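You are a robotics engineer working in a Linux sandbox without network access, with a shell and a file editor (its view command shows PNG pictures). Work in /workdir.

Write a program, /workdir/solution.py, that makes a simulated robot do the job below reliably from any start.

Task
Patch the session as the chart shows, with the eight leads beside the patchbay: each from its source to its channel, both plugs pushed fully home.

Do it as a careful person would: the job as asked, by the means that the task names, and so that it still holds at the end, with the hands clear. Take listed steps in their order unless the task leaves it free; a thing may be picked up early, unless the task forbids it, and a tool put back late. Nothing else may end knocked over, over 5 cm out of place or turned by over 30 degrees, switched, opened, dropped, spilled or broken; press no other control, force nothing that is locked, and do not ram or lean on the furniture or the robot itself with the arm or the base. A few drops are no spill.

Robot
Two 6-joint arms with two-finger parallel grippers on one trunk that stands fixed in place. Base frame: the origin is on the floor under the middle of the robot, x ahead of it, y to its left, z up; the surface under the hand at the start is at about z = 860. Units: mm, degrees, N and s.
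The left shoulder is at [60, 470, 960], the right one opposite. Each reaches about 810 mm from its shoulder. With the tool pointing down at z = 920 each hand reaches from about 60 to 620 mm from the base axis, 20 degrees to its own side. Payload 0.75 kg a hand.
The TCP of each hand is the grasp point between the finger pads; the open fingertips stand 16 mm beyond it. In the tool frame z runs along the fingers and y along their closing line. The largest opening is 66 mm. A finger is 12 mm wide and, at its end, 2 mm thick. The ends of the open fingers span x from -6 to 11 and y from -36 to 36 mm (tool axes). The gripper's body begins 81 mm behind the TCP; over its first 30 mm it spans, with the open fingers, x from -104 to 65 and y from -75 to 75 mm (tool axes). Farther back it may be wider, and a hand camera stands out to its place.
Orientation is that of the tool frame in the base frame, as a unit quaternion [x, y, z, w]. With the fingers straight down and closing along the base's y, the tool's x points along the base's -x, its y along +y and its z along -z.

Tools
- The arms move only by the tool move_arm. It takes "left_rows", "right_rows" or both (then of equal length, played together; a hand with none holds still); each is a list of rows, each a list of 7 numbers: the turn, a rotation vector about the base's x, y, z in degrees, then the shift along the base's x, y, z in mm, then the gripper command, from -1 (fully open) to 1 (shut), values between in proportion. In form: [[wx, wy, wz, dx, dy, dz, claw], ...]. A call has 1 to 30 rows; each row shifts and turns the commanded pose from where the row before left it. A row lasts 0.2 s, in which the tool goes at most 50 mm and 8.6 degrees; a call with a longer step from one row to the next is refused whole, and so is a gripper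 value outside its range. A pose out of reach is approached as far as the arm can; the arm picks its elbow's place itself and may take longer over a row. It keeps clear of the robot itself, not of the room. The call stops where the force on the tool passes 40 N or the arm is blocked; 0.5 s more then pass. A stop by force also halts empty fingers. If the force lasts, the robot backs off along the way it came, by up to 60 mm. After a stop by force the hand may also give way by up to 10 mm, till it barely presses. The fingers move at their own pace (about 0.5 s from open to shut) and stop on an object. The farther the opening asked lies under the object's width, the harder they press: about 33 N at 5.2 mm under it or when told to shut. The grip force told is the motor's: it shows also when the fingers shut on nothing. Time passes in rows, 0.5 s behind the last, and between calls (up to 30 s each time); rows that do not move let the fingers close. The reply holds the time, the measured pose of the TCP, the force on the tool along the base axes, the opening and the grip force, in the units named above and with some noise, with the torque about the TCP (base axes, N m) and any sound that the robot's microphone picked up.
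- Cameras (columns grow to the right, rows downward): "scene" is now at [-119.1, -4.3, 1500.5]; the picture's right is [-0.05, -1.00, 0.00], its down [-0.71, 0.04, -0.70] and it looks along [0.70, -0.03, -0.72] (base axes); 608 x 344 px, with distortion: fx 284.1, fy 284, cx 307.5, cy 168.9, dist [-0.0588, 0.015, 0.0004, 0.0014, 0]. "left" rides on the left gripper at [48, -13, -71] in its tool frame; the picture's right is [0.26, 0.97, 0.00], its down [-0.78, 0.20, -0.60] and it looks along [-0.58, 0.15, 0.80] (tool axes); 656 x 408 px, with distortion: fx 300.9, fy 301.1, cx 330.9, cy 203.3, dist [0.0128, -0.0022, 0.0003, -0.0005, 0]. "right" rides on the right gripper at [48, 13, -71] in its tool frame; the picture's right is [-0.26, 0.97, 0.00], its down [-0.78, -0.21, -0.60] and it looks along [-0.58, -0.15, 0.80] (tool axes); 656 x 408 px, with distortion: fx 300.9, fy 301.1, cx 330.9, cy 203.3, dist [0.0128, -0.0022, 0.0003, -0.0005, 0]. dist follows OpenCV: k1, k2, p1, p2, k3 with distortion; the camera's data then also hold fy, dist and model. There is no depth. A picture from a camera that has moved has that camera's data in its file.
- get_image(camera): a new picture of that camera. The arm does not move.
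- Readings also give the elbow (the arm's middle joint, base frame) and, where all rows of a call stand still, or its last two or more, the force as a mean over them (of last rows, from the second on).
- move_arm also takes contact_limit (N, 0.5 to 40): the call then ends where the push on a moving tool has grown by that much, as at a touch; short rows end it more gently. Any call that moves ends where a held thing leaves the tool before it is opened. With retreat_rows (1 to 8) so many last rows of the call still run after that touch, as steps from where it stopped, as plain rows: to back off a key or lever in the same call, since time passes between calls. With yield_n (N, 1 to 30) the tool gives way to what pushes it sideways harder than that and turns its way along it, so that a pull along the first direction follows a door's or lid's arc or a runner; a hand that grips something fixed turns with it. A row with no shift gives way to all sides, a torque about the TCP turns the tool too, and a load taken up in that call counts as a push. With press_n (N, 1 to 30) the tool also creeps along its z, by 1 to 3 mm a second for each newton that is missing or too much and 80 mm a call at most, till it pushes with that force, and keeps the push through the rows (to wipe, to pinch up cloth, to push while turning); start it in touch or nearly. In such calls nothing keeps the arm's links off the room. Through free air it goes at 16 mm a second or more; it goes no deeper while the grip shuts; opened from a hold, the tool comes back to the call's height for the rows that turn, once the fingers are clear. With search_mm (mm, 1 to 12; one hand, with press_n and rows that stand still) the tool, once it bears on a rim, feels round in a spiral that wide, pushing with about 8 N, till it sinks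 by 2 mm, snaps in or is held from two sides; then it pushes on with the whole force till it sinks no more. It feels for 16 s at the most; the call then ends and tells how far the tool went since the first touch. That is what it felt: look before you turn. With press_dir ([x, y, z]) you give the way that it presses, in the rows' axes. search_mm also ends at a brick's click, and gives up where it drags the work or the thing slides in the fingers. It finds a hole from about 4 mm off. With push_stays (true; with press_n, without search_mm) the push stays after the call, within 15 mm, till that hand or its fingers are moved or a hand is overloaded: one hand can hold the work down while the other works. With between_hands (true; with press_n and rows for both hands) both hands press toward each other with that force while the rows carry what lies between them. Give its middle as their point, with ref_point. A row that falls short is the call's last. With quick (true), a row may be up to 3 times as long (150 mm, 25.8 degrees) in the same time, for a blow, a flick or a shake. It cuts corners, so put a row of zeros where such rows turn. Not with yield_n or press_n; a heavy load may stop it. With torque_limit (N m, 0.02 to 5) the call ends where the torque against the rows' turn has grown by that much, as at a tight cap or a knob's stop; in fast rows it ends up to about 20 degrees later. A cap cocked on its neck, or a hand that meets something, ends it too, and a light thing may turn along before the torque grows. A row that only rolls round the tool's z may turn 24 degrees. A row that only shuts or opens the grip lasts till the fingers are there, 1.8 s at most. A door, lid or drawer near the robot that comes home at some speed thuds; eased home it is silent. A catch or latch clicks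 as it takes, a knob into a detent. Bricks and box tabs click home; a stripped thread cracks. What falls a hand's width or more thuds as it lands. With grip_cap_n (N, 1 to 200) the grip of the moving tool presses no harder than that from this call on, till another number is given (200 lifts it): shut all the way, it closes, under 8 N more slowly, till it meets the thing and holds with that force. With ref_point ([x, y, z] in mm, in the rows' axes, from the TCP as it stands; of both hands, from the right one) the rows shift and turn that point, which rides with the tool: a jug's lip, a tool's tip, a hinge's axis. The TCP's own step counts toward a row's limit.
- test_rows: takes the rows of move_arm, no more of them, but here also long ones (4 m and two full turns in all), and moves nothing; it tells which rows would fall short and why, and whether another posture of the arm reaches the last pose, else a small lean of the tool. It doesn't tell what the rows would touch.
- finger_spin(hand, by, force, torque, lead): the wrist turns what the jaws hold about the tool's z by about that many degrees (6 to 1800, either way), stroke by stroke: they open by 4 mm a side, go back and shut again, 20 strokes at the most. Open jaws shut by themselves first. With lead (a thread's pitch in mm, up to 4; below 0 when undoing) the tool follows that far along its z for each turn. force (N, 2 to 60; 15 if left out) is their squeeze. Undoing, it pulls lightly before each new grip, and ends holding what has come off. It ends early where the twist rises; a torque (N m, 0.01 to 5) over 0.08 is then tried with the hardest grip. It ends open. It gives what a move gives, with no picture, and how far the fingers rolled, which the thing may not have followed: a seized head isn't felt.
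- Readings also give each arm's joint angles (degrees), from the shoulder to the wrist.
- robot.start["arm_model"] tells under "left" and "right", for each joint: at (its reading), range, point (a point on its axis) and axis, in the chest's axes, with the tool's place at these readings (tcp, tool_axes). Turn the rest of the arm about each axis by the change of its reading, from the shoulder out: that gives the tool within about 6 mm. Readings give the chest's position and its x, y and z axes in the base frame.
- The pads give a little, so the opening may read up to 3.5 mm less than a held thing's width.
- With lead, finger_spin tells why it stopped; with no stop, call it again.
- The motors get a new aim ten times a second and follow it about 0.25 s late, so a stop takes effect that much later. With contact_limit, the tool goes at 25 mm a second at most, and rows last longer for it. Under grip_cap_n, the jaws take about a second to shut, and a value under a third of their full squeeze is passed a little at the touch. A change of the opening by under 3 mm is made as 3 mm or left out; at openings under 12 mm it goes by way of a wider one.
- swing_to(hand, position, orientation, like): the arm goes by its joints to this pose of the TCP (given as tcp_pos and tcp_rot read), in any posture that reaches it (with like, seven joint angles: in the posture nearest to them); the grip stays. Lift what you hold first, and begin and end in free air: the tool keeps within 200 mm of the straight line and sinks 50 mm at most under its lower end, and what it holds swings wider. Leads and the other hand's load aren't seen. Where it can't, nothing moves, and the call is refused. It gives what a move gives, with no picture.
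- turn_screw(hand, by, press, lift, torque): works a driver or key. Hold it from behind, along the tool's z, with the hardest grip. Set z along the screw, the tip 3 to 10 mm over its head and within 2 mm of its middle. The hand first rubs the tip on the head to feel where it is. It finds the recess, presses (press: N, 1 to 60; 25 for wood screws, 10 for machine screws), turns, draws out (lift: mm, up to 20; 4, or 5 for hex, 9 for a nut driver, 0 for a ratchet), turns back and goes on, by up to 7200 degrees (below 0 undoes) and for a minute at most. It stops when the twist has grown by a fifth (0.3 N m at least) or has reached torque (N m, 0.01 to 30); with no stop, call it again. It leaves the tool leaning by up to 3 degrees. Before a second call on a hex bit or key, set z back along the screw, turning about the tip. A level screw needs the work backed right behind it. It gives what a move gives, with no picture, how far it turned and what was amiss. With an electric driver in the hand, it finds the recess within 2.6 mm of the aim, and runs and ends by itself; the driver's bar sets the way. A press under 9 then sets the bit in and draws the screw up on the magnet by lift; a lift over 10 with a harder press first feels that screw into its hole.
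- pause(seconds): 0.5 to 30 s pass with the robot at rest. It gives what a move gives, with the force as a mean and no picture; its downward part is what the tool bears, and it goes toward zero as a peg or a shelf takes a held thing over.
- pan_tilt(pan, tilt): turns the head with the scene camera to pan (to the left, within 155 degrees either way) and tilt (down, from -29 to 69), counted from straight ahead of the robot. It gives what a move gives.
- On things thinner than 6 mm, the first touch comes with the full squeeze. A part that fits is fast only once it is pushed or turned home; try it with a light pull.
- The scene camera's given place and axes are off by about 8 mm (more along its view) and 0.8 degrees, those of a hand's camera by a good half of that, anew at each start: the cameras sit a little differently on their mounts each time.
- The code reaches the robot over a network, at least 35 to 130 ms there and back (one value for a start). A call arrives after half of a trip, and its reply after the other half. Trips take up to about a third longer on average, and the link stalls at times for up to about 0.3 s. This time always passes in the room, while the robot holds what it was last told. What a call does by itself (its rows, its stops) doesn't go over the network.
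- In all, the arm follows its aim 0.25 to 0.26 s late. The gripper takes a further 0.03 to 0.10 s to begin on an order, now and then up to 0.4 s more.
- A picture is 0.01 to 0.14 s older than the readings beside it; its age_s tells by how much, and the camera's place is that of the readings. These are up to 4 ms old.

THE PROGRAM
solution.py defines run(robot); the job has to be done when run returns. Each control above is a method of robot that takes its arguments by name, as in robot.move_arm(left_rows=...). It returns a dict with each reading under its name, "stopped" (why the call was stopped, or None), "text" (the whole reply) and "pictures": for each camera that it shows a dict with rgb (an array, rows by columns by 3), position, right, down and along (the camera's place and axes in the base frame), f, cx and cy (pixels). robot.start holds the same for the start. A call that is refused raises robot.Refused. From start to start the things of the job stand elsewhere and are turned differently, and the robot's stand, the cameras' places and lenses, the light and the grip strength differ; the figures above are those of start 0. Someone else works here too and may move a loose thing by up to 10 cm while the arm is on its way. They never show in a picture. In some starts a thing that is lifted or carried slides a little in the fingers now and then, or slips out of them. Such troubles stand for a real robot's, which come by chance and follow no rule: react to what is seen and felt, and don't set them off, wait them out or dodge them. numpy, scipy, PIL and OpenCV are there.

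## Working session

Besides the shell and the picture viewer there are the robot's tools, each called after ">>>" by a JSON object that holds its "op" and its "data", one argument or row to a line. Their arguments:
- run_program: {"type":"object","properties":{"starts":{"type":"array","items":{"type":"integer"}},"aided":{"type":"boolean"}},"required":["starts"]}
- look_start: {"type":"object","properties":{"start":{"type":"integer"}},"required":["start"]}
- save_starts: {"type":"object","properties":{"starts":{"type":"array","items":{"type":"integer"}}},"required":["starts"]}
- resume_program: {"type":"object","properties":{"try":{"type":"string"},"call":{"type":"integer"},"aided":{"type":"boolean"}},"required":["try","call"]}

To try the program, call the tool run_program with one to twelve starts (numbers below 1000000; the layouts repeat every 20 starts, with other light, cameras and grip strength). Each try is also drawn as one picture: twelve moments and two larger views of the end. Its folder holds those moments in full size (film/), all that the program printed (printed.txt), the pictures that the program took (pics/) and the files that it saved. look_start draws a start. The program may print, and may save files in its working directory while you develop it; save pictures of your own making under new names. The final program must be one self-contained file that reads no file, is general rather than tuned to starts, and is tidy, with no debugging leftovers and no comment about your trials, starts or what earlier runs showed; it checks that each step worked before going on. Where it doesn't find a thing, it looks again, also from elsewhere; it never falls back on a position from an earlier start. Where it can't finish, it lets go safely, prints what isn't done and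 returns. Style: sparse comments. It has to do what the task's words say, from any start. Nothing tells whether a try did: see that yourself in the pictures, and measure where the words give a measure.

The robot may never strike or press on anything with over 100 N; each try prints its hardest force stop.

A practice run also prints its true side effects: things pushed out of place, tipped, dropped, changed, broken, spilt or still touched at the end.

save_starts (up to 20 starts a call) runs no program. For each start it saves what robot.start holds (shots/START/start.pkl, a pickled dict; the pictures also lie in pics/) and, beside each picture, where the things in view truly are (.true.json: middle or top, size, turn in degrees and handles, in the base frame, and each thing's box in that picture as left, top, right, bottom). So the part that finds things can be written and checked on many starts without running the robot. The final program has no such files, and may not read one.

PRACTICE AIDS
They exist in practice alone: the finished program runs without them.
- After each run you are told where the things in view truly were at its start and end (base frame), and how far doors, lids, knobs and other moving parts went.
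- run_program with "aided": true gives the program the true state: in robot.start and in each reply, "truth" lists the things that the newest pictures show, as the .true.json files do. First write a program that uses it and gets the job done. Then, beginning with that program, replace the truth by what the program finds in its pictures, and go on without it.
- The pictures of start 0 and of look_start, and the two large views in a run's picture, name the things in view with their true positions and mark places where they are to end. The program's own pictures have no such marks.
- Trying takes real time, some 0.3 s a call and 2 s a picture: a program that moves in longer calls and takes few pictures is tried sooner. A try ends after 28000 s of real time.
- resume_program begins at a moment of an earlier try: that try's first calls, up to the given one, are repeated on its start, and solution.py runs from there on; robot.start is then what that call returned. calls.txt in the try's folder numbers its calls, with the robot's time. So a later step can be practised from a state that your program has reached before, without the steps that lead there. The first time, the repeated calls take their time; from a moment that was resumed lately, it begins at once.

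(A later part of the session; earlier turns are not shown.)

```bash
cd /workdir && cat src/p6_job.py
```

```text
class Job:
    def __init__(self, robot):
        self.robot = robot
        self.hands = {1: Hand(robot, "left"), -1: Hand(robot, "right")}
        self.loose = {colour: [] for colour in CHART}
        self.seated, self.home, self.reach, self.sides = {}, set(), {}, {}

    def standing(self, colour):
        return [key for key in self.seated if self.seated[key] == colour]

    def forget(self, colour, plug):
        self.loose[colour] = [other for other in self.loose[colour] if other is not plug]

    def clearance(self, place, axes, gap, but=None):
        """Distance of the hand from what it could hit, for one pose or many. The fingertips may slide along a wall."""
        points = place[..., None, :] + hand_points(gap) @ np.swapaxes(axes, -1, -2)
        rods = [(jack(*key), jack(*key) + UP * (height + 13 * (key not in self.home)), radius)
                for key in self.seated if key is not but for height, radius in ((28, RADIUS), (42, 4))]
        for plug in sum(self.loose.values(), []):
            if plug is not but and np.linalg.norm(place - plug.middle, axis=-1).min() < 120:
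                rods += [(plug.middle - 10 * plug.axis, plug.middle + 15 * plug.axis, RADIUS), (plug.middle, tip_of(plug), 2)]
        rooms = np.min([outside_fixtures(points)] + [outside_rod(points, *rod) for rod in rods], 0)
        return (rooms + np.interp(hand_points(gap)[:, 2], (-30, 4), (0, 6))).min(-1)

    def nearest_hand(self, spot):
        return min(self.hands.values(), key=lambda hand: np.linalg.norm(hand.shoulder() - spot) - hand.side * spot[1])

    def use(self, hand):
        """Takes the other hand out of the way."""
        other = self.hands[-hand.side]
        if other.side * other.pose()[0][1] < 290:
            self.rest(other)
        return hand

    def rest(self, hand):
        hand.rise(150)
        hand.go(hand.within_reach(np.array([-50, hand.side * 350, 170]), upright(hand.side * 140)), pace=48)

    def set_out(self):
        for hand in self.hands.values():
            hand.go((hand.shoulder() + about_z(-15 * hand.side) @ [210, 0, 150], upright(180)), gap=OPEN)
        origin, yaw, quality = find_bay(View(self.robot.get_image(camera="scene")["pictures"]["scene"]), 910)
        note("log", "bay", origin, yaw, quality)  #DEV
        for hand in self.hands.values():
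            hand.expect_bay(origin, yaw)
            views = [hand.snap()]
            hand.go(hand.within_reach(np.array([-30, hand.side * 300, 130]), upright(180, -15)))
            views.append(hand.snap())
            shift = mount_shift([view.at(hand.mount.place, hand.mount.axes) for view in views], hand.gap)
            note("log", "mount", shift)  #DEV
            hand.mount_shift = shift
            hand.go(hand.within_reach(np.array([-20, hand.side * 160, 120]), upright(hand.side * 80, -10)))
            hand.white = hand.white + white_of(hand.look(anew=True))
            for distance in (275, 430):
                self.survey(hand, np.array([10, hand.side * distance, -43]), CHART)
        self.reach = {key: {side for side, hand in self.hands.items() if self.stance(hand, key, gripped(GRIP_ANGLE - 2), (0,)) is not None}
                      for key in JACKS}

    def survey(self, hand, spot, colours, bearing=180):
        options = []
        for swing, lean in product(range(-120, 121, 30), (-15, 5)):
            axes = upright(bearing + swing, lean)
            place = spot - axes @ [-24, 0, 150]
            options.append((abs(swing) / 30 + (lean > 0) + max(25 - self.clearance(place, axes, OPEN), 0), place, axes))
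        for _, place, axes in sorted(options, key=lambda option: option[0]):
            if hand.joints_for(place, axes) is not None:
                hand.go(*hand.over_cords(place, axes), (place, axes), gap=OPEN, pace=48)
                return self.sight(hand.look(), colours, spot, 170)
        return []

    def sight(self, view, colours, around, within):
        """Notes the loose plugs that a view shows, and returns them."""
        seen = []
        for colour in colours:
            fresh = [plug for plug in loose_plugs(view, colour, around, within) if plug.quality > SURE
                     and all(outside_rod(plug.middle, jack(*key), jack(*key) + UP * TIP, 10) > 0 for key in self.seated)]
            note("plugs", view, colour, fresh)  #DEV
            old = [plug for plug in self.loose[colour]
                   if all(np.linalg.norm(plug.middle - new.middle) > 18 for new in fresh)]
            self.loose[colour] = (fresh + old)[:2 - len(self.standing(colour))]
            seen += [plug for plug in self.loose[colour] if any(plug is new for new in fresh)]
        return seen

    def find(self, colour):
        """The loose plugs of a lead, the inner one first. Where the lead has been handled, they are looked for anew."""
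        known, standing = self.loose[colour], self.standing(colour)
        guess = known[0].middle if known else np.array([0, 240 * np.sign(self.sides[colour]), -43])
        spots = [np.array([x, y, 7 + floor_at([x, y])]) for x in (-50, 60) for y in range(-480, 481, 120) if x < 0 or abs(y) > 200]
        if standing:
            anchor = jack(*standing[0])
            away = (guess - anchor) * [1, 1, 0]
            guess = guess - unit(away) * max(np.linalg.norm(away) - 210, 0)
            spots = [spot for spot in spots if np.linalg.norm((spot - anchor)[:2]) < 300]
        for spot in ([guess] + sorted(spots, key=lambda spot: np.linalg.norm(spot - guess))) * (len(known) < 2):
            hand = self.use(self.nearest_hand(spot))
            if self.survey(hand, spot, [colour], hand.side * 120):
                break
        else:
            self.loose[colour] = known if len(known) == 2 else []
        return sorted(self.loose[colour], key=lambda plug: abs(plug.middle[1]))

    def grasp(self, hand, plug):
        """The tool's pose and opening for a loose plug, chosen to keep clear of what is around it, or None."""
        level, options = unit(np.cross(plug.axis + 1e-3 * EX, UP)), []
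        level = unit(np.cross(np.cross(plug.axis, level), plug.axis))
        for angle, roll, skew in product((28, 40, 55, 65, 73, 81, 90, 100, 110), range(-180, 180, 10), (0, -12, 12)):
            axes = tool_axes(plug.axis, turn(plug.axis * np.radians(roll)) @ level, angle)
            slant = np.degrees(np.arccos(np.clip(-axes[2, 2], -1, 1)))
            if slant < 50:
                cost = 0.06 * angle + 1.5 * (angle > 30) + (slant / 25) ** 2 + 4 * abs(axes[2, 1]) + 0.2 * abs(skew)
                options.append((cost, axes @ about_z(skew)))
        costs, axes = (np.array(part) for part in zip(*options))
        choices = []
        for gap in (30, 22):
            corners = plug.middle + (hand_points(gap)[:8] - PAD) @ axes.swapaxes(1, 2)
            short = np.clip((floor_at(plug.middle) - corners[..., 2]).max(1), 0, None) / -axes[:, 2, 2]
            places = plug.middle - axes @ PAD - axes[..., 2] * short[:, None]
            room = np.min([self.clearance(places - axes[..., 2] * back, axes, gap, plug) for back in (0, 12, 30, 55)], 0)
            total = costs + 0.3 * (30 - gap) + np.clip(10 - room, 0, None) + 0.5 * short + 3 * np.clip(short - 4, 0, None)
            choices += [choice for choice in zip(total, room, places, axes, [gap] * len(axes)) if choice[1] > -2]
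        for cost, room, place, axes, gap in sorted(choices, key=lambda choice: choice[0])[:300]:
            if all(hand.joints_for(place - axes[:, 2] * back, axes) is not None for back in (0, 30, 55)):
                note("log", "grasp", cost, room, gap, np.degrees(np.arccos(np.clip([axes[:, 2] @ plug.axis, -axes[2, 2]], -1, 1))))  #DEV
                return place, axes, gap
        return None

    def pick(self, hand, colour, plug, grasp):
        for _ in range(2):
            place, axes, gap = grasp
            hover = hand.within_reach(place - axes[:, 2] * 55 + axes[:, 0] * 20 * (axes[:, 0] @ plug.axis) ** 2, axes)
            wide = next((wide for wide in (OPEN, 50) if self.clearance(*hover, wide, plug) > 8), 36)
            above = hand.within_reach(np.r_[hover[0][:2], max(hover[0][2] + 40, 85)], axes)
            hand.go(*hand.over_cords(*above), above, hover, gap=wide)
            seen = self.sight(hand.look(), [colour], plug.middle, 70)
            if not seen:
                self.forget(colour, plug)
                raise Trouble("a plug is not where it was")
            before, plug = plug, min(seen, key=lambda other: np.linalg.norm(other.middle - plug.middle))
            grasp = self.grasp(hand, plug)
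            if grasp is None:
                raise Trouble("a plug can't be gripped where it lies")
            if np.linalg.norm(plug.middle - before.middle) < 25 and np.linalg.norm(turn_of(grasp[1] @ axes.T)) < 0.45:
                break
        place, axes, gap = grasp
        self.forget(colour, plug)
        hand.go(*[(place - axes[:, 2] * back, axes) for back in (50, 42, 28, 22)], (place - UP * 1, axes), gap=gap, pace=14)
        self.take_up(hand, colour, plug, 40 if floor_at(plug.middle) else 85)

    def take_up(self, hand, colour, plug, height):
        place, axes = hand.pose()
        note("log", "picked at", axes.T @ (plug.middle - place))  #DEV
        hand.grip(0)
        if not hand.holds():
            raise Trouble("the fingers missed the plug")
        hand.held = Plug(axes.T @ (plug.middle - place) * [1, 0, 1], unit(axes.T @ plug.axis * [1, 0, 1]))
        way = -plug.axis if plug.axis[2] < -0.95 else unit(UP - axes[:, 2])
        hand.go(*[hand.within_reach(place + way * rise, axes) for rise in (20, max(40, height - place[2]))], touching=True, pace=25)
        self.inspect(hand, colour, 4, 8)

    def inspect(self, hand, colour, slide, swing):
        """Measures anew how the plug sits in the fingers, if need be against another background."""
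        for attempt in range(3):
            if not hand.holds():
                raise Trouble("the plug has slipped out")
            view = hand.look().within(*hand.pose())
            held = held_plug(view, colour, hand.held, slide, swing)
            if held.quality < 0.4:
                held = max([held] + [held_plug(view, colour, gripped(angle), 7, 20) for angle in (20, 60, 100)], key=lambda plug: plug.quality)
            note("held", hand, view, colour, held)  #DEV
            if held.quality > 0.33:
                hand.held = held
                return
            place, axes = hand.pose()
            hand.go(hand.within_reach(place + [-10, hand.side * 15, 15], axes))
        self.lay_down(hand, colour)
        raise Trouble("the plug can't be seen in the fingers")

    def lay_down(self, hand, colour):
        """Puts the held plug on the desk beside the patchbay."""
        axes = upright(hand.side * 120, -10)
        place = np.array([-10, hand.side * 245, 22 - BAY_HEIGHT + max(-(axes @ tip_of(hand.held))[2] - 15, 0)])
        hand.rise(90)
        hand.go(hand.within_reach(np.r_[place[:2], 90], axes), hand.within_reach(place, axes))
        hand.grip(30)
        hand.held, self.loose[colour] = None, [Plug(place, EX)]
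        hand.rise(70)

    def straighten(self, hand, colour, key, goal):
        """Swings the plug toward the line of the fingers, by its tip against a side of the patchbay."""
        held, anchors, options = hand.held, [jack(*key) + UP * 50 for key in self.standing(colour)], []
        leans = {max(hand_angle(held) + dip - 90, 0): dip for dip in (0, 10, 20, 30)}
        for (x, y, bearing), z, lean in product(wall_spots(), (-36, -24), leans):
            poses = pivoting(held, np.array([x, y, z]), bearing, lean, goal)
            place, axes = poses[0]
            room = self.clearance(*map(np.array, zip(*poses)), 12).min()
            boot = place + axes @ (held.middle + held.axis * (BOOT - 12))
            cost = ((30 - leans[lean]) / 12) ** 2 + 0.6 * max(7 - room, 0) + 0.08 * (z + 36) + 0.5 * (bearing % 90 > 0)
            cost += np.linalg.norm(place - hand.pose()[0]) / 100 + np.linalg.norm(place - jack(*key)) / 200
            cost += sum(max(np.linalg.norm(boot - anchor) - 225, 0) / 8 for anchor in anchors) if anchors else 2 * (abs(bearing) < 45)
            options.append((cost, room, leans[lean], poses, about_z(bearing) @ -EX))
        for cost, room, dip, poses, out in sorted(options, key=lambda option: option[0]):
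            (place, axes), (last, last_axes) = poses[0], poses[-1]
            before = [(place + out * 22 + UP * 60, axes), (place + out * 20 + UP * 10, axes), (place + out * 18, axes)]
            after = [(last, last_axes), (last, last_axes), (last + out * 12 + UP * 5, last_axes), (last + out * 14 + UP * 45, last_axes)]
            if all(hand.joints_for(*pose) is not None for pose in before[:1] + poses[::3] + after[-1:]):
                break
        else:
            self.lay_down(hand, colour)
            raise Trouble("the patchbay's sides are out of reach")
        note("log", "pivot", cost, room, dip, place + axes @ tip_of(held), goal)  #DEV
        hand.go(*before)
        hand.go(*poses, pace=10, grip_cap_n=10)
        hand.held = gripped(goal, held.middle)
        hand.go(*after, touching=True, pace=25, grip_cap_n=200)
        self.inspect(hand, colour, 4, 12)

    def stance(self, hand, key, held, swings=range(-60, 61, 10)):
        """The bearing from which the hand holds a plug upright in a jack, clear of the plugs around it, or None."""
        options, target = [], jack(*key)
        for swing in swings:
            bearing = hand.inward(target) + swing
            room = self.clearance(*poised(held, bearing, target - UP * HOME_DEPTH), 24, key)
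            options.append((0.05 * abs(swing) + max(0.0, 10 - room), bearing))
        for _, bearing in sorted(options):
            if all(hand.joints_for(*poised(held, bearing, target + UP * z)) is not None for z in (25, -36)):
                return bearing
        return None

    def carry(self, hand, target, bearing):
        """Takes the held plug to a point over the panel, no higher than the plugs on the way ask."""
        here = hand.tip()
        crowded = any(outside_rod(jack(*key), here * [1, 1, 0], target * [1, 1, 0], 55) < 0 for key in self.seated)
        height = 75 if crowded else 25
        place, axes = hand.pose()
        poses = [(place + UP * (height - 10 - here[2]), axes)] * bool(here[2] < height - 15)
        poses += [poised(hand.held, bearing, np.r_[target[:2], z]) for z in (height, target[2])]
        hand.go(*[hand.within_reach(*pose) for pose in poses])

    def insert(self, hand, colour, key):
        target, bearing = jack(*key), self.stance(hand, key, hand.held)
        if bearing is None:
            self.reach[key] = self.reach[key] - {hand.side}
            raise Trouble("a jack is out of reach")

        def at(z):
            return poised(hand.held, bearing, target + UP * z)

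        self.carry(hand, target + UP * 24, bearing)
        self.inspect(hand, colour, 3, 6)
        if not 10 < hand_angle(hand.held) < 42:
            raise Trouble("the plug sits askew in the fingers")
        hand.go(at(9), pace=10)
        for _ in range(9):
            held = held_plug(hand.look().within(*hand.pose()), colour, hand.held, 2, 4)
            note("log", "   refit", tip_of(held) - tip_of(hand.held), held.quality, hand.marks)  #DEV
            if held.quality > 0.33 and np.linalg.norm(tip_of(held) - tip_of(hand.held)) > 1.8:
                hand.held = held
            off = hand.tip() - target
            note("tip", hand, colour, key)  #DEV
            if off[2] < -4 and np.linalg.norm(off[:2]) < 4:
                break
            if off[2] > 6 or np.linalg.norm(off[:2]) > 1.6:
                hand.go(at(3.5), pace=10, touching=off[2] < 1)
            else:
                hand.go(at(-9), pace=7)
        else:
            raise Trouble("the plug doesn't enter")
        hand.heard = ""
        hand.go(at(-PARKED_DEPTH), pace=5, push=7, touching=True)
        hand.look()
        note("tip", hand, colour, key)  #DEV
        home = key in goals_of(colour) and self.press(hand, colour, key, at)
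        hand.go(at(hand.tip()[2] - target[2]), touching=True)
        self.seated[key] = colour
        if home:
            self.home.add(key)
        self.let_go(hand, colour, key)

    def press(self, hand, colour, key, at):
        """Pushes the plug home, harder each time; tells whether it got there."""
        push = 18
        for force in (27, 31, 34, 36, 37):
            depth = min(NUT_TOP - hand.tip()[2] + 7, HOME_DEPTH + 2)
            try:
                hand.go(at(-depth + 4), at(-depth), pace=10, push=push, touching=True)
                push += np.clip(force - np.linalg.norm(hand.force), 0, 8)
            except Trouble:
                push -= 3
            hand.look()
            note("tip", hand, colour, key)  #DEV
            if "snap" in hand.heard:
                return True
        return False

    def let_go(self, hand, colour, key):
        hand.grip(24)
        hand.held = None
        place, axes = hand.pose()
        hand.go((place - axes[:, 2] * 20, axes), hand.within_reach(place - axes[:, 2] * 50, axes), pace=30)
        view = hand.look()
        plug = standing_plug(view, colour, jack(*key))
        note("standing", view, colour, key, plug)  #DEV

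    def pull(self, hand, colour, key):
        """Takes a plug out of the jack in which it stands."""
        held, target = gripped(GRIP_ANGLE + 2, PAD), jack(*key)
        bearing = self.stance(hand, key, held)
        if bearing is None:
            self.reach[key] = self.reach[key] - {hand.side}
            raise Trouble("a jack is out of reach")
        place, axes = poised(held, bearing, target - UP * PARKED_DEPTH)
        hover = hand.within_reach(place - axes[:, 2] * 45, axes)
        above = hand.within_reach(np.r_[hover[0][:2], 140], axes)
        hand.go(*hand.over_cords(*above), above, hover, gap=30, pace=48)
        view = hand.look()
        plug = standing_plug(view, colour, target)
        note("standing", view, colour, key, plug)  #DEV
        if plug.quality < 0.2:
            del self.seated[key]
            raise Trouble("a plug has left its jack")
        place = plug.middle - axes @ PAD
        hand.go((place - axes[:, 2] * 22, axes), (place, axes), pace=14)
        del self.seated[key]
        self.home.discard(key)
        self.take_up(hand, colour, plug, 0)

    def tow(self, colour):
        """Draws a lead onto the desk by its standing plug, so that the loose one comes to lie in the open."""
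        key = self.standing(colour)[0]
        hand = self.use(min((self.hands[side] for side in self.reach[key]), key=lambda hand: -hand.side * self.sides[colour]))
        self.pull(hand, colour, key)
        way = [np.r_[jack(*key)[:2], 190], (-20, hand.side * 300, 190), (-20, hand.side * 420, 90), (-10, hand.side * 400, 10)]
        hand.go(*[hand.within_reach(*poised(hand.held, hand.inward(np.array(tip)), np.array(tip))) for tip in way], pace=25)
        self.sides[colour], self.loose[colour] = hand.side * 300, []
        self.inspect(hand, colour, 4, 10)

    def place(self, hand, colour):
        """Sets the held plug into the next jack of the lead's route."""
        way = route(colour, hand.side, self.seated, self.reach)[1]
        note("log", "route", way)  #DEV
        key = way and way[len(self.standing(colour))][0]
        goal = GRIP_ANGLE - 2
        for _ in range(3 * bool(key and key not in self.seated)):
            if not 12 < hand_angle(hand.held) < 37:
                self.straighten(hand, colour, key, goal)
            if 12 < hand_angle(hand.held) < 37 and np.linalg.norm(hand.held.middle - PAD) < 11:
                return self.insert(hand, colour, key)
            goal -= np.clip(hand_angle(hand.held) - GRIP_ANGLE, 0, 6)
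        self.lay_down(hand, colour)
        raise Trouble("the plug has to be gripped anew")

    def shift(self, colour):
        """Takes a plug that stands loosely on to its goal."""
        standing = self.standing(colour)
        moves = [(sum(np.linalg.norm(jack(*goal) - jack(*other)) > SPAN for other in standing if other != key),
                  len(self.reach[key] & self.reach[goal]), np.linalg.norm(jack(*key) - jack(*goal)), key, goal)
                 for key in standing for goal in goals_of(colour)
                 if key not in self.home and (goal == key or goal not in self.seated) and self.reach[key] & self.reach[goal]]
        if not moves:
            raise Trouble("a goal is taken or out of reach")
        key, goal = min(moves)[3:]
        hand = self.use(min((self.hands[side] for side in self.reach[key] & self.reach[goal]),
                            key=lambda hand: np.linalg.norm(hand.shoulder() - jack(*goal))))
        self.pull(hand, colour, key)
        self.insert(hand, colour, goal)

    def advance(self, colour):
        """Moves one plug of the lead a stage on."""
        standing = self.standing(colour)
        for hand in self.hands.values():
            if hand.held:
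                return self.place(hand, colour)
        if len(standing) == 2:
            return self.shift(colour)
        for plug in self.find(colour):
            hand = self.nearest_hand(plug.middle)
            way, grasp = route(colour, hand.side, self.seated, self.reach)[1], self.grasp(hand, plug)
            if way is None or way[len(standing)][0] in self.seated:
                return self.shift(colour)
            if grasp:
                return self.pick(self.use(hand), colour, plug, grasp)
        if not standing:
            raise Trouble("no plug of the lead can be gripped")
        self.tow(colour)

    def recover(self):
        for hand in self.hands.values():
            try:
                if not (hand.held and hand.holds()):
                    hand.held = None
                    if hand.gap < 20:
                        hand.grip(26, grip_cap_n=200)
                hand.rise(90)
            except Trouble:
                pass

    def patch(self, colour):
        for _ in range(20):
            if self.home.issuperset(goals_of(colour)):
                return
            try:
                self.advance(colour)
            except Trouble as trouble:
                note("log", "TROUBLE", trouble)  #DEV
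                self.recover()
            note("point", colour, self.seated, self.home)  #DEV

    def plan(self):
        self.sides = {colour: np.mean([plug.middle[1] for plug in plugs]) for colour, plugs in self.loose.items() if plugs}
        self.order = working_order(self.sides, self.reach)
        note("log", "order", self.order, {side: [key[0][0] + str(key[1]) for key in JACKS if side in self.reach[key]] for side in (1, -1)})  #DEV
```

```bash
cd /workdir && cat d_tail.py && cat e.py && cat mk.py && cat lg.sh && cat mock.py && cat mg.py && cat dev.py
```

```text
import os, pickle, time, traceback
np.set_printoptions(precision=1, suppress=True, linewidth=220)
class Dev:
    troubles=0; most=99; log=None; calls=[]; n=0; robot=None; recs=[]; last=None; truth=None; job=None; clock=0; t0=time.time()
def dlog(*a):
    if Dev.log is None: Dev.log=open('log.txt','w'); os.makedirs('im',exist_ok=True)
    print(f'[{Dev.n} {Dev.clock:.0f}]',*[round(float(x),2) if isinstance(x,float) else x for x in a],file=Dev.log,flush=True)
class Spy:
    def __init__(s,robot): s._r=robot; s.start=robot.start; s.Refused=robot.Refused
    def __getattr__(s,k):
        f=getattr(s._r,k)
        def call(**kw):
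            r=f(**kw); Dev.n+=1; Dev.clock=r.get('clock',Dev.clock)
            Dev.calls.append((Dev.n,k,kw,{a:b for a,b in r.items() if a not in('pictures','text')}))
            if k=='get_image':
                c=kw['camera']; p=r['pictures'][c]; Dev.last=f'im/{Dev.n:04d}_{c[0]}.png'
                cv2.imwrite(Dev.last,p['rgb'][...,::-1]); T=r.get('truth'); Dev.truth=T['things'] if isinstance(T,dict) else T
            elif k=='move_arm':
                h='left' if 'left_rows' in kw else 'right'
                dlog('mv',h[0],len(kw[h+'_rows']),{a:b for a,b in kw.items() if 'rows' not in a and a!='press_dir'} or '',np.array(r[h+'_tcp_pos']),'F',np.array(r[h+'_contact_force']),'gap',r[h+'_finger_gap'],r[h+'_grip_force'],r['stopped'] or '',r.get('heard') or '',r.get(f'the {h} tool went since the first touch') or '')
            return r
        return call
def rec(kind,view,**kw):
    Dev.recs.append(dict(kind=kind,file=Dev.last,pic={k:v for k,v in view.picture.items() if k!='rgb'},place=view.place,axes=view.axes,white=Dev.job.hands[1 if Dev.last[-5]=='l' else -1].white,truth=Dev.truth,**kw))
def note(kind,*a):
    if kind=='log':
        dlog(*a)
        if a[0]=='TROUBLE':
            Dev.troubles+=1
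            if Dev.troubles>=Dev.most: raise RuntimeError('enough troubles')
    elif kind=='path':
        h,path=a
        if Dev.job:
            c=[Dev.job.clearance(*h.pose(q),h.gap) for q in path]
            if min(c)<3: dlog('   tight',np.array(c).round())
    elif kind=='look':
        h,prior,view,reach,fit=a
        if fit: dlog('   look',h.name[0],h.pose()[0],'marks',fit[2:],'reach',reach,'moved',view.place-prior.place)
        rec('look',view,pose=h.pose(),hand=h.name,prior=(prior.place,prior.axes),seated=dict(Dev.job.seated))
    elif kind=='plugs':
        view,c,P=a
        if P: dlog('   plugs',c,[(p.middle.round(),round(heading(p.axis)),round(np.degrees(np.arcsin(p.axis[2]))),round(float(p.quality),2)) for p in P])
    elif kind=='held':
        h,view,c,p=a; place,axes=h.pose()
        dlog('   held',p.middle,'angle',hand_angle(p),'side',float(np.degrees(p.axis[1])),'q',float(p.quality),'tip',place+axes@(p.middle+p.axis*TIP),[((h.frame()[1].T@(t['centre']-h.frame()[0])).round().astype(int).tolist(),t['tilt']) for t in Dev.truth or [] if t['name']==c+' patch plug'])
        rec('held',view,colour=c,pose=(place,axes),plug=tuple(p),hand=h.name)
    elif kind=='standing':
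        view,c,key,p=a; o,F,_=Dev.job.hands[1 if Dev.last[-5]=='l' else -1].frame(); T=[t for t in Dev.truth or [] if t['name']==c+' patch plug']
        t=min(T,key=lambda t:np.linalg.norm(t['centre']-(o+F@jack(*key)))) if T else None
        dlog('   standing',c,key,p.middle-jack(*key)-UP*COLLAR,np.degrees(p.axis[:2]),'q',float(p.quality),t and (t['centre'],t['tilt']))
        rec('standing',view,colour=c,key=key,plug=tuple(p))
    elif kind=='tip':
        h,c,key=a; p,A=h.pose(); o,F,_=h.frame(); T=[t for t in Dev.truth or [] if t['name']==c+' patch plug']
        t=min(T,key=lambda t:np.linalg.norm(t['centre']-(o+F@p))) if T else None
        dlog('T',key,'tip',h.tip()-jack(*key),'lean',np.degrees((A@h.held.axis)[:2]),t and (t['centre'],t['tilt']))
    elif kind=='point':
        job=Dev.job; state=dict(job.__dict__,robot=None,hands={k:dict(h.__dict__,robot=None,chain=None,mount=(h.mount.place,h.mount.axes)) for k,h in job.hands.items()})
        def plain(x):
            if isinstance(x,Plug): return ('Plug',)+tuple(x)
            if isinstance(x,dict): return {k:plain(v) for k,v in x.items()}
            if isinstance(x,list): return [plain(v) for v in x]
            return x
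        pickle.dump((Dev.n,plain(state)),open(f'ck_{Dev.n:04d}.pkl','wb')); dlog('== point',*a); pickle.dump(Dev.recs,open('recs.pkl','wb'))
def dev_job(robot,resume=None):
    spy=Spy(robot)
    if resume:
        folder=resume.rsplit('/',1)[0]
        spy.start=pickle.load(open(f'/workdir/runs/{folder}/start.pkl','rb'))
    pickle.dump(dict(spy.start),open('start.pkl','wb'))
    job=Dev.job=Job(spy)
    if resume:
        def full(x):
            if isinstance(x,tuple) and x and isinstance(x[0],str) and x[0]=='Plug': return Plug(*x[1:])
            if isinstance(x,dict): return {k:full(v) for k,v in x.items()}
            if isinstance(x,list): return [full(v) for v in x]
            return x
        Dev.n,state=pickle.load(open(f'/workdir/runs/{resume}.pkl','rb')); state=full(state)
        for k,h in job.hands.items(): h.__dict__.update({a:b for a,b in state['hands'][k].items() if a not in('robot','chain','mount')})
        job.__dict__.update({a:b for a,b in state.items() if a not in('robot','hands')})
    return job
def dev_run(robot,f,resume=None):
    try: f(dev_job(robot,resume))
    except Exception: dlog(traceback.format_exc()); print(traceback.format_exc()[-600:])
    finally: pickle.dump(Dev.recs,open('recs.pkl','wb')); pickle.dump(Dev.calls,open('calls.pkl','wb')); dlog('real',time.time()-Dev.t0)
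def exp(job):
    Dev.most=5
    job.set_out(); job.plan(); note('point')
    for colour in job.order[:3]: job.patch(colour)
    print(job.seated,job.home)
def run(robot): dev_run(robot,exp)
import sys, glob
# mk.py [tail files]: with tails a development build, without the clean one
src=''.join(open(f).read() for f in sorted(glob.glob('/workdir/src/p*.py')))
if len(sys.argv)>1: src+=''.join('\n'+open(f).read() for f in ['/workdir/d_tail.py']+sys.argv[1:] if f!='dev')
else: src=''.join(l for l in src.splitlines(True) if '#DEV' not in l)
open('/workdir/solution.py','w').write(src); compile(src,'solution.py','exec')
#!/bin/bash
# lg.sh run [from call] [to call] : compact log
awk -v a=${2:-0} -v b=${3:-99999} '{n=substr($1,2)+0; if (n>=a && n<=b) print}' runs/$1/log.txt | grep -v "${X:-look\|refit}" | sed 's/array(//g; s/  */ /g; s/(right hand)//; s/(left hand)//; s/(the readings.*//; s/grip_cap_n/cap/; s/channel/C/g; s/source/S/g' | tr -d "'" | cut -c1-${W:-170}
import sys, pickle, glob, time, traceback
exec(''.join(open(f).read() for f in sorted(glob.glob('/workdir/src/p*.py'))))
np.set_printoptions(precision=1, suppress=True, linewidth=220)
bays=pickle.load(open('/workdir/bays.pkl','rb'))
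VERB=False
class W: pass
def note(kind,*a):
    if kind=='log' and (VERB or a[0]=='TROUBLE') and a[0]!='   refit': print('   ',round(W.clock),*[round(x,2) if isinstance(x,float) else x for x in a])
    if kind=='log' and a[0]=='pivot': W.dips.append((a[3],round(a[2])))
    if kind=='log' and a[0]=='grasp': W.ang=round(a[4][0])
    if kind=='path':
        h,path=a; c=[W.job.clearance(*h.pose(q),min(h.gap,30)) for q in path]
        if min(c)<-3: print('    tight',round(W.clock),traceback.extract_stack()[-3].name,np.array(c).round(),h.pose(path[int(np.argmin(c))])[0])
class Mock:
    class Refused(Exception): pass
    def __init__(s,k,rng,slip):
        s.start=pickle.load(open(f'/workdir/shots/{k}/start.pkl','rb')); s.rng=rng; s.slip=slip
        s.o,s.yaw=bays[k][:2]; s.F=about_z(s.yaw); s.st=dict(s.start); s.hold={'left':None,'right':None}
        s.plugs={}
        for side,cols in ((1,('red','orange','yellow','purple')),(-1,('blue','white','green','pink'))):
            for i,c in enumerate(cols):
                x=rng.uniform(-60,55); ax=about_z(rng.uniform(-18,18))@-EX
                s.plugs[c]=[[np.array([x,side*(208+75*i+36*j),-43.]),ax,None] for j in (0,1)]
    def reply(s,**kw): return {**s.st,'stopped':None,'heard':'',**kw}
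    def get_image(s,camera): return s.reply(pictures=s.start['pictures'])
    def move_arm(s,grip_cap_n=None,**kw):
        (k,rows),=kw.items(); n=k[:-5]; h=W.job.hands[1 if n=='left' else -1]; heard=''; stopped=None
        assert 1<=len(rows)<=30
        W.clock+=.5+.2*len(rows); W.calls+=1
        for r in rows: assert np.linalg.norm(r[:3])<=8.6 and np.linalg.norm(r[3:6])<=50 and abs(r[6])<=1
        if np.any(np.array(rows)[:,:6]): q=s.path[-1]
        else: q=h.joints
        p,A,_=h.chain.forward(q); s.st[n+'_tcp_pos']=p; s.st[n+'_tcp_rot']=Rotation.from_matrix(A).as_quat(); s.st[n+'_joint angles']=np.degrees(np.insert(q,2,0))
        p,A=h.pose(q); gap=(1-rows[-1][6])*33
        if gap<5 and not s.hold[n]:
            for c in s.plugs:
                for pl in s.plugs[c]:
                    if np.linalg.norm(A.T@(pl[0]-p)-PAD)<12: s.hold[n]=[c,pl,A.T@(pl[0]-p)*[1,0,1],unit(A.T@pl[1]*[1,0,1])]
        H=s.hold[n]
        if H:
            c,pl=H[:2]
            if grip_cap_n==10:
                o=max(np.degrees(np.arcsin(np.clip(0,0,1))),0); H[3]=gripped(s.rng.normal(29,5)).axis
            was=pl[0][2]; pl[0],pl[1]=p+A@H[2],A@H[3]; tip=pl[0]+pl[1]*TIP
            pl[2]=next((key for key in JACKS if np.linalg.norm((tip-jack(*key))[:2])<3 and tip[2]<-3),None)
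            if pl[2] and tip[2]<-26: heard='snap'; pl[0]=jack(*pl[2])+UP*COLLAR
            other=[x for x in s.plugs[c] if x is not pl][0]; d=(other[0]-pl[0])*[1,1,0]
            if not other[2] and np.linalg.norm(d)>215:
                other[0]=pl[0]+unit(d)*215; other[0][2]=7+floor_at(other[0]); other[1]=unit(d)
                if 160<abs(other[0][1])<183 and abs(other[0][0])<80: other[0][1:]=np.sign(other[0][1])*183,-43
            if other[2] and np.linalg.norm(other[0]-pl[0])>265: print('    taut',round(W.clock),c,other[2],pl[0])
            lost=not pl[2] and len(rows)>5 and s.rng.random()<s.slip
            if gap>15 or lost:
                s.hold[n]=None
                if lost: stopped='slip'
                if not pl[2]: pl[0]=np.r_[pl[0][:2],7+floor_at(pl[0])]; pl[1]=about_z(s.rng.uniform(0,360))@EX
            else: gap=12
        s.st[n+'_finger_gap']=gap
        return s.reply(heard=heard,stopped=stopped)
_path=Hand.path
def path(h,*a): h.robot.path=_path(h,*a); return h.robot.path
Hand.path=path
class FV:
    def __init__(s,h): s.h=h
    def within(s,*a): return s
    def at(s,*a): return s
def look(h,anew=False): h.marks=30; W.clock+=.5; return FV(h)
Hand.look=Hand.snap=look
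def find_bay(*a): return W.r.o,W.r.yaw,.8
def mount_shift(*a): return np.zeros(3)
def white_of(v): return 0
def loose_plugs(v,c,around,within): return [Plug(p[0].copy(),p[1].copy(),.55) for p in W.r.plugs[c] if not p[2] and np.linalg.norm((p[0]-around)[:2])<min(within,130)]
def held_plug(v,c,*a): H=W.r.hold[v.h.name]; return Plug(H[2],H[3],.5) if H else Plug(PAD,UP,.1)
def standing_plug(v,c,t):
    for p in W.r.plugs[c]:
        if p[2] and np.allclose(jack(*p[2]),t): return Plug(p[0].copy(),-UP,.5)
    return Plug(t,-UP,.05)
def one(k,seed=0,slip=0):
    W.clock=0; W.calls=0; W.dips=[]; W.r=Mock(k,np.random.default_rng(seed+k),slip); job=W.job=Job(W.r); t=time.time()
    if hasattr(job,'work'): job.work()
    else:
        job.set_out(); job.plan()
        for c in job.order: job.patch(c)
    ok=all({p[2] for p in W.r.plugs[c]}==set(goals_of(c)) for c in CHART)
    print(k,'OK' if ok else 'FAIL',len(job.home),'clock',round(W.clock),'calls',W.calls,'cpu',round(time.time()-t),W.dips,flush=True)
if __name__=='__main__':
    VERB='v' in sys.argv; slip=.03 if 's' in sys.argv else 0
    for k in [int(a) for a in sys.argv[1:] if a.isdigit()]: one(k,0,slip)
import sys, cv2, numpy as np
# usage: mg.py out cols scale files...
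out,cols,sc=sys.argv[1],int(sys.argv[2]),float(sys.argv[3])
ims=[]
for f in sys.argv[4:]:
    im=cv2.imread(f)
    c=np.zeros((408,656,3),np.uint8); 
    if im.shape[0]>408 or im.shape[1]>656:
        k=min(408/im.shape[0],656/im.shape[1]); im=cv2.resize(im,None,fx=k,fy=k,interpolation=cv2.INTER_AREA)
    c[:im.shape[0],:im.shape[1]]=im[:408,:656]
    c=cv2.resize(c,None,fx=sc,fy=sc,interpolation=cv2.INTER_CUBIC if sc>1 else cv2.INTER_AREA)
    cv2.putText(c,f.split('/')[-1][:-4],(5,c.shape[0]-8),0,0.55,(0,255,255),2)
    ims.append(c)
while len(ims)%cols: ims.append(np.zeros_like(ims[0]))
cv2.imwrite(out,np.vstack([np.hstack(ims[i:i+cols]) for i in range(0,len(ims),cols)]))
import glob, json, pickle, time, sys
exec(''.join(open(f).read() for f in sorted(glob.glob('/workdir/src/p*.py'))))
def note(*a): pass
np.set_printoptions(precision=2, suppress=True, linewidth=200)
def load(png):
    j=json.load(open(png[:-4]+'.json')); j['rgb']=cv2.imread(png)[...,::-1].copy(); return j
def start(s): return pickle.load(open(f'/workdir/shots/{s}/start.pkl','rb'))
def logpics(run):
    out=[]
    for e in pickle.load(open(f'/workdir/runs/{run}/log.pkl','rb')):
        if 'img' in e:
            e['pic']['rgb']=cv2.imread(f'/workdir/runs/{run}/'+e['img'])[...,::-1].copy(); out.append(e)
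    return out
def tile(ims,cols,path='v/a.png'):
    H=max(i.shape[0] for i in ims); W=max(i.shape[1] for i in ims)
    ims=[np.pad(i,((0,H-i.shape[0]),(0,W-i.shape[1]),(0,0))) for i in ims]
    while len(ims)%cols: ims.append(ims[0]*0)
    cv2.imwrite(path,np.vstack([np.hstack(ims[i:i+cols]) for i in range(0,len(ims),cols)])[...,::-1])
def dot(im,u,c=(0,255,0),r=2): cv2.circle(im,(int(round(u[0]*16)),int(round(u[1]*16))),int(r*16),c,1,cv2.LINE_AA,4)
def draw_plug(im,v,m,a,k=1,c=(0,255,0),off=(0,0)):
    spots=plug_outline((m-v.place)@a>0,False)[0]; M=PlugMatcher.__new__(PlugMatcher); M.view=v
    for u in M.pixels(np.r_[m,a][None],spots[:len(spots)//2])[0]: dot(im,(u-off+.5)*k-.5,c,0.6)
def crop_plug(v,p,text='',size=(130,170),k=2,gamma=.7):
    u=np.round(v.project(p.middle+p.axis*12)); off=u-np.array(size)//2
    im=cv2.warpAffine(v.rgb,np.array([[k,0,(-off[0]+.5)*k-.5],[0,k,(-off[1]+.5)*k-.5]]),(int(size[0]*k),int(size[1]*k)),flags=cv2.INTER_CUBIC)
    im=(255*(im/255.)**gamma).astype(np.uint8); draw_plug(im,v,p.middle,p.axis,k,off=off); cv2.putText(im,text,(2,13),0,.45,(255,255,255),1); return im
def recs(run):
    R=pickle.load(open(f'/workdir/runs/{run}/recs.pkl','rb'))
    for r in R:
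        def view(r=r):
            return View(dict(r['pic'],rgb=cv2.imread(f'/workdir/runs/{run}/'+r['file'])[...,::-1].copy()),r.get('white',(.09,-.1))).at(r['place'],r['axes'])
        r['view']=view
    return R
```

```bash
cd /workdir && X="look\|refit\|mv\|tight\|T (\|point\|route" W=170 ./lg.sh 014_start7 0 500 | head -150; ls runs/014_start7 runs/014_start7/film
```

```text
[3 2] bay [ 320.1 -148. 910. ] -2.0 0.76
[6 5] mount [ 3. -1. -3.2]
[10 13] plugs red [([-20., 245., -43.]), 170, 0, 0.46)]
[10 13] plugs yellow [([ -4., 413., -43.]), -177, 0, 0.53), ([ -3., 377., -43.]), -178, 0, 0.49)]
[10 13] plugs orange [([-10., 338., -43.]), -168, 0, 0.53), ([ -3., 302., -43.]), -169, 0, 0.46)]
[12 18] plugs yellow [([ -6., 413., -42.]), -179, 6, 0.53), ([ -4., 377., -43.]), -178, 0, 0.51)]
[12 18] plugs purple [([ 65., 467., -43.]), -165, 0, 0.54), ([ 56., 502., -43.]), -165, 0, 0.54)]
[15 22] mount [-1.8 0.6 2.4]
[19 30] plugs blue [([ -15., -243., -43.]), 179, 0, 0.49), ([ -15., -207., -43.]), 179, 0, 0.45)]
[19 30] plugs green [([ -16., -394., -43.]), -176, 0, 0.61), ([ -19., -358., -43.]), -176, 0, 0.61)]
[19 30] plugs white [([ -3., -285., -43.]), -176, 0, 0.6), ([ -1., -320., -39.]), -176, -2, 0.59)]
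[19 30] plugs pink [([ -18., -451., -43.]), 165, 0, 0.57)]
[21 34] plugs green [([ -17., -397., -43.]), -175, 0, 0.48)]
[21 34] plugs pink [([ -19., -453., -43.]), 167, 0, 0.51), ([ -28., -488., -43.]), 167, 0, 0.5)]
[21 34] order (red, orange, yellow, purple, blue, white, green, pink) {1: [s1, s2, s3, c1, c2, c3, c4], -1: [s1, s2, s3, s4, s5, s6, s7, s8, c1, c2, c3, c4, c5, c6, c7, c
[23 39] plugs red [([-19., 245., -43.]), 170, 0, 0.6), ([-25., 209., -43.]), 170, 0, 0.6)]
[23 39] grasp 9.2 13.26 30 [90. 10.]
[25 42] plugs red [([-20., 245., -43.]), 170, 0, 0.57), ([-26., 209., -43.]), 170, 0, 0.55)]
[25 42] grasp 9.2 10.05 30 [81. 13.4]
[26 45] picked at [ 4.1 1.3 16.4]
[29 48] held [ 4.6 0.4 16.2] angle 80.38 side 0.03 q 0.55 tip [-68.5 221.6 19.8] [([-34, 240, -42], 89), ([-38, 211, 23], 90)]
[29 48] pivot 0.74 19.59 30 [ -0. 168.4 -37.5] 26.0
[33 56] held [ 2.1 0.5 17.4] angle 35.57 side 0.6 q 0.6 tip [ 1.2 183.1 5.1] [([-51, 242, -41], 82), ([-4, 204, 37], 33)]
[35 62] held [ 1.5 0.6 18.7] angle 39.11 side -0.42 q 0.51 tip [ 24.5 138.2 20.6] [([-22, 196, -41], 82), ([22, 131, 59], 3)]
[51 74] standing red (S, 1) [ 0.2 -0.5 -1.2] [-1.1 -0.3] q 0.43 ([341.0, -18.0, 916.0], 1)
[53 77] plugs red [([ -4., 194., -41.]), 159, -5, 0.55)]
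[53 77] grasp 14.16 10.59 22 [100. 24.8]
[55 80] plugs red [([ -4., 194., -40.]), 159, -8, 0.53)]
[55 80] grasp 13.88 10.84 22 [100. 26.5]
[56 83] picked at [ 3.3 -0.5 13.4]
[59 85] held [ 3.7 0.4 14.1] angle 99.73 side -0.22 q 0.58 tip [-54.9 228.1 13.9] [([-28, 212, 22], 83), ([24, 128, 8], 1)]
[59 85] pivot 1.74 9.85 30 [-56.1 168.7 -37.5] 26.0
[63 95] held [ 2.9 0.5 13.3] angle 31.58 side 0.35 q 0.66 tip [-50. 183.8 5.7] [([-49, 202, 39], 30), ([24, 128, 8], 0)]
[65 100] held [ 2.7 0.4 13.4] angle 31.74 side -0.23 q 0.57 tip [-32.7 61.5 16.9] [([-38, 57, 56], 3), ([24, 128, 8], 0)]
[81 112] standing red (C, 3) [-0.2 -0.3 -0.8] [-1. 0.1] q 0.5 ([279.0, -93.0, 916.0], 1)
[81 112] grasp 6.88 15.34 30 [81. 9.]
[83 116] plugs orange [([ -9., 335., -43.]), -169, 0, 0.58), ([ -2., 300., -43.]), -169, 0, 0.56)]
[83 116] grasp 6.88 15.09 30 [81. 9.]
[84 119] picked at [ 5.2 -1.2 10.4]
[87 122] held [ 4.5 0.5 11.9] angle 80.13 side 0.35 q 0.58 tip [-46. 294.9 25.3] [([-30, 348, -41], 90), ([-14, 298, 29], 90)]
[87 122] pivot 1.65 19.75 30 [-30.3 168.4 -37.5] 26.0
[91 130] held [ 2.9 0.4 11.1] angle 34.45 side 0.6 q 0.68 tip [-30.3 183.5 6. ] [([-171, 331, -62], 72), ([-36, 205, 38], 32)]
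[93 136] held [ 2.7 0.4 11.2] angle 35.18 side 0.02 q 0.55 tip [-33.3 97.8 23.2] [([-134, 196, -51], 50), ([-38, 93, 62], 2)]
[105 145] standing orange (C, 2) [-1. -0.7 17.5] [1. 0.3] q 0.51 ([279.0, -55.0, 934.0], 1)
[125 171] standing orange (C, 2) [-0.8 -1.3 17. ] [0.6 0.9] q 0.51 ([279.0, -55.0, 934.0], 1)
[126 172] picked at [ 2.2 -0.5 8.4]
[129 175] held [3. 0.5 9.6] angle 31.02 side -0.87 q 0.53 tip [-31.4 95.3 20.6] [([-134, 195, -50], 49), ([-37, 92, 60], 1)]
[131 181] held [3. 0.6 9.6] angle 31.04 side -0.63 q 0.62 tip [ -9.2 400. 21.1] [([36, 381, -35], 73), ([-15, 397, 59], 4)]
[133 184] held [3.1 0.5 9.4] angle 30.77 side -0.8 q 0.5 tip [-30.2 95.5 18.3] [([26, 271, -40], 82), ([-36, 93, 57], 3)]
[145 193] standing orange (C, 2) [-0.9 0.2 13.7] [ 1. -0.9] q 0.5 ([280.0, -54.0, 930.0], 1)
[147 196] plugs orange [([ 29., 262., -39.]), 85, -9, 0.57)]
[147 196] grasp 5.82 10.58 30 [65. 16.1]
[149 199] plugs orange [([ 29., 262., -40.]), 85, -9, 0.6)]
[149 199] grasp 5.83 11.16 30 [65. 16.4]
[150 202] picked at [12.5 4.1 17.1]
[153 204] held [13.9 0. 17.1] angle 67.54 side 0.36 q 0.49 tip [ 29.5 305.8 17.1] [([21, 266, 22], 83), ([-36, 91, 22], 1)]
[153 204] pivot 1.43 19.46 30 [ -0.3 168.4 -37.5] 26.0
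[157 215] held [ 8.8 0.7 23.6] angle 36.5 side 2.06 q 0.59 tip [ -1.9 184.8 0.3] [([-6, 206, 32], 35), ([-36, 91, 22], 1)]
[161 224] TROUBLE the plug has to be gripped anew
[164 227] plugs orange [([-31., 241., -41.]), -175, -5, 0.5)]
[164 227] grasp 6.1 14.15 30 [73. 11.8]
[166 232] plugs orange [([-33., 240., -41.]), -175, -5, 0.59)]
[166 232] grasp 6.11 15.51 30 [73. 12.1]
[167 235] picked at [ 5.6 -1.1 8.8]
[170 238] held [19.3 -0.3 14. ] angle 77.07 side -2.94 q 0.48 tip [-89.5 234.6 25.9] [([-57, 236, 29], 89), ([-36, 90, 22], 1)]
[170 238] pivot 1.4 24.84 30 [-27.4 168.5 -37.5] 26.0
[174 246] held [15. 0.2 18.7] angle 41.75 side 0.58 q 0.6 tip [-29.8 181.4 6. ] [([-35, 206, 34], 41), ([-36, 91, 22], 1)]
[174 246] pivot 1.46 27.07 30 [-30.5 169. -38.2] 20.0
[178 252] held [12.2 0.4 21.9] angle 28.54 side -0.23 q 0.63 tip [-29.8 184.7 4.5] [([-35, 202, 39], 26), ([-36, 91, 22], 1)]
[182 261] TROUBLE the plug has to be gripped anew
[185 263] plugs orange [([-19., 259., -43.]), 160, 0, 0.48)]
[185 263] grasp 6.9 16.0 30 [90. 0.]
[187 268] plugs orange [([-21., 258., -43.]), 159, 0, 0.53)]
[187 268] grasp 6.88 11.19 30 [81. 9.]
[188 271] picked at [ 4.7 -0.4 10.1]
[191 274] held [ 3.4 0.7 13.1] angle 76.77 side 0.7 q 0.54 tip [-61. 275.2 20. ] [([-32, 258, 28], 90), ([-36, 90, 22], 1)]
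[191 274] pivot 1.56 14.27 30 [-30.6 168.4 -37.5] 26.0
[195 283] held [2.9 0.3 9.8] angle 32.93 side -0.15 q 0.66 tip [-28. 182.6 8.6] [([-33, 202, 41], 31), ([-36, 90, 22], 1)]
[197 288] held [2.8 0.4 9.8] angle 33.55 side -0.54 q 0.52 tip [-30.1 23.1 0.9] [([-35, 16, 40], 4), ([-36, 90, 22], 1)]
[213 299] standing orange (C, 4) [ 1. -1. 13.] [-1.5 1.4] q 0.48 ([279.0, -131.0, 930.0], 1)
[217 305] standing orange (C, 4) [ 0.5 -0.4 13.7] [-1.3 0.5] q 0.45 ([279.0, -131.0, 930.0], 1)
[218 307] picked at [3.3 0.6 7.8]
[221 309] held [ 3.6 -0.4 10.6] angle 28.06 side 0.21 q 0.53 tip [-26.4 20.4 22.2] [([-23, 19, 60], 4), ([-28, 95, 21], 1)]
[223 312] held [ 3.3 -0.3 10.9] angle 28.43 side -0.26 q 0.49 tip [ 29.6 -18.5 23.5] [([34, -18, 61], 2), ([-28, 94, 21], 1)]
[239 323] standing orange (S, 5) [0.3 0.3 2.9] [-1.1 -0.7] q 0.18 ([338.0, -170.0, 916.0], 1)
[241 326] standing orange (C, 2) [ 0.5 -0.8 13.3] [-0.3 0.5] q 0.5 ([280.0, -55.0, 930.0], 1)
[242 328] picked at [4.9 0.6 9.8]
[245 330] held [ 4.4 -0.7 12.3] angle 29.28 side 0.93 q 0.52 tip [-25.3 93.4 18.5] [([36, -18, 8], 0), ([-23, 92, 59], 3)]
[247 332] held [ 4.4 -0.4 12.2] angle 29.1 side 1.22 q 0.5 tip [-34.7 -92.2 30. ] [([36, -18, 8], 0), ([-27, -94, 69], 3)]
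[263 344] standing orange (C, 7) [ 0. -0.2 -0.7] [-0.5 -0.3] q 0.46 ([276.0, -245.0, 916.0], 1)
[263 344] grasp 6.88 15.58 30 [81. 9.]
[267 350] plugs yellow [([ -3., 378., -43.]), -179, 0, 0.6), ([ -4., 411., -43.]), -179, 0, 0.59)]
[267 350] grasp 6.88 12.8 30 [81. 9.]
[268 353] picked at [ 4.5 -0.6 10.3]
[271 356] held [ 4.2 0.4 11.4] angle 80.34 side 0.13 q 0.57 tip [-47.5 379.6 27.2] [([-21, 423, -42], 90), ([-13, 375, 29], 91)]
[271 356] pivot 2.6 19.59 30 [-30.1 168.4 -37.5] 26.0
[275 364] held [ 3.1 0.3 10.5] angle 33.79 side 0.73 q 0.66 tip [-29.4 183. 7.4] [([-35, 427, -42], 90), ([-34, 202, 39], 32)]
[277 370] held [ 2.3 0.6 11.7] angle 37.27 side -0.36 q 0.52 tip [25.9 61.9 5.4] [([30, 227, -29], 59), ([22, 53, 43], 4)]
[293 383] standing yellow (S, 3) [-0.2 -0.7 -0.9] [-1.1 0.5] q 0.33 ([339.0, -94.0, 916.0], 1)
[295 386] plugs yellow [([ 36., 221., -21.]), 106, -33, 0.6)]
[295 386] grasp 4.81 18.31 30 [55. 2.4]
[297 388] plugs yellow [([ 37., 220., -24.]), 106, -28, 0.6)]
[297 388] grasp 4.87 14.17 30 [55. 6.5]
[298 392] picked at [ 2.9 -0. 9.1]
[301 394] held [4.2 0.1 5.9] angle 52.63 side -0.62 q 0.56 tip [ 25.8 261.4 5.4] [([30, 225, 24], 59), ([24, 51, 7], 1)]
[301 394] pivot 1.52 17.25 30 [ 0.5 168.6 -37.8] 26.0
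[305 404] held [4.7 0.2 5.4] angle 32.13 side 0.47 q 0.63 tip [ -0.1 181.5 4.9] [([-4, 200, 37], 30), ([24, 51, 7], 0)]
[307 410] held [4.4 0.4 5.5] angle 32.85 side -0.04 q 0.58 tip [-29.5 23.7 19.7] [([-35, 16, 57], 2), ([24, 51, 7], 0)]
[317 417] standing yellow (C, 4) [ 0.5 -0.2 12.4] [-0.5 -0.2] q 0.5 ([279.0, -131.0, 929.0], 1)
[321 424] standing yellow (C, 4) [ 0.7 0.2 12.1] [-1. -0.8] q 0.53 ([279.0, -131.0, 929.0], 1)
[322 425] picked at [ 7. 0.5 10.9]
[323 431] TROUBLE the fingers missed the plug
[346 458] standing yellow (S, 3) [-0.4 -0.2 0. ] [ 0.2 -0.7] q 0.44 ([339.0, -94.0, 916.0], 0)
[347 460] picked at [1.8 0.2 8. ]
[350 462] held [2.2 0.5 9.5] angle 29.95 side -0.37 q 0.55 tip [30.1 56.6 1.8] [([-37, 15, 19], 1), ([23, 52, 40], 1)]
[352 469] held [ 1.7 0.8 19.9] angle 129.18 side 0.66 q 0.38 tip [-45.8 428.4 73.8] [([-31, 98, 20], 2), ([-21, 401, 70], 104)]
[352 469] pivot 16.7 -2.96 0 [-56.9 168.6 -24. ] 26.0
[354 476] TROUBLE the arm was stopped
[355 477] pivot 15.46 -2.96 0 [-56.9 168.6 -24. ] 26.0
[357 480] TROUBLE the arm was stopped
[357 480] Traceback (most recent call last):
 File "solution.py", line 1194, in patch
 self.advance(colour)
 ~~~~~~~~~~~~^^^^^^^^
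 File "solution.py", line 1164, in advance
 return self.place(hand, colour)
 ~~~~~~~~~~^^^^^^^^^^^^^^
 File "solution.py", line 1137, in place
 self.straighten(hand, colour, key, goal)
 ~~~~~~~~~~~~~~~^^^^^^^^^^^^^^^^^^^^^^^^^
 File "solution.py", line 1004, in straighten
 hand.go(*poses, pace=10, cap=10)
 ~~~~~~~^^^^^^^^^^^^^^^^^^^^^^^^^^^^^^^^
 File "solution.py", line 604, in go
 raise Trouble("the arm was stopped")
<run_path>.Trouble: the arm was stopped

During handling of the above exception, another exception occurred:

Traceback (most recent call last):
 File "solution.py", line 1286, in dev_run
 try: f(dev_job(robot,resume))
 ~^^^^^^^^^^^^^^^^^^^^^^^
 File "solution.py", line 1293, in exp
 for colour in job.order[:3]: job.patch(colour)
 ~~~~~~~~~^^^^^^^^
 File "solution.py", line 1196, in patch
 note("log", "TROUBLE", trouble) #DEV
 ~~~~^^^^^^^^^^^^^^^^^^^^^^^^^^^
 File "solution.py", line 1234, in note
runs/014_start7:
calls.pkl
calls.txt
ck_0021.pkl
ck_0029.pkl
ck_0051.pkl
ck_0059.pkl
ck_0081.pkl
ck_0087.pkl
ck_0105.pkl
ck_0131.pkl
ck_0145.pkl
ck_0153.pkl
ck_0162.pkl
ck_0170.pkl
ck_0183.pkl
ck_0191.pkl
ck_0213.pkl
ck_0239.pkl
ck_0263.pkl
ck_0271.pkl
ck_0293.pkl
ck_0301.pkl
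ck_0317.pkl
ck_0325.pkl
ck_0352.pkl
ck_0355.pkl
film
film.png
im
log.txt
pics
printed.txt
recs.pkl
solution.py
start.pkl

runs/014_start7/film:
00_0s.png
01_25s.png
02_52s.png
03_80s.png
04_105s.png
05_136s.png
06_161s.png
07_202s.png
08_250s.png
09_312s.png
10_391s.png
11_480s.png
```

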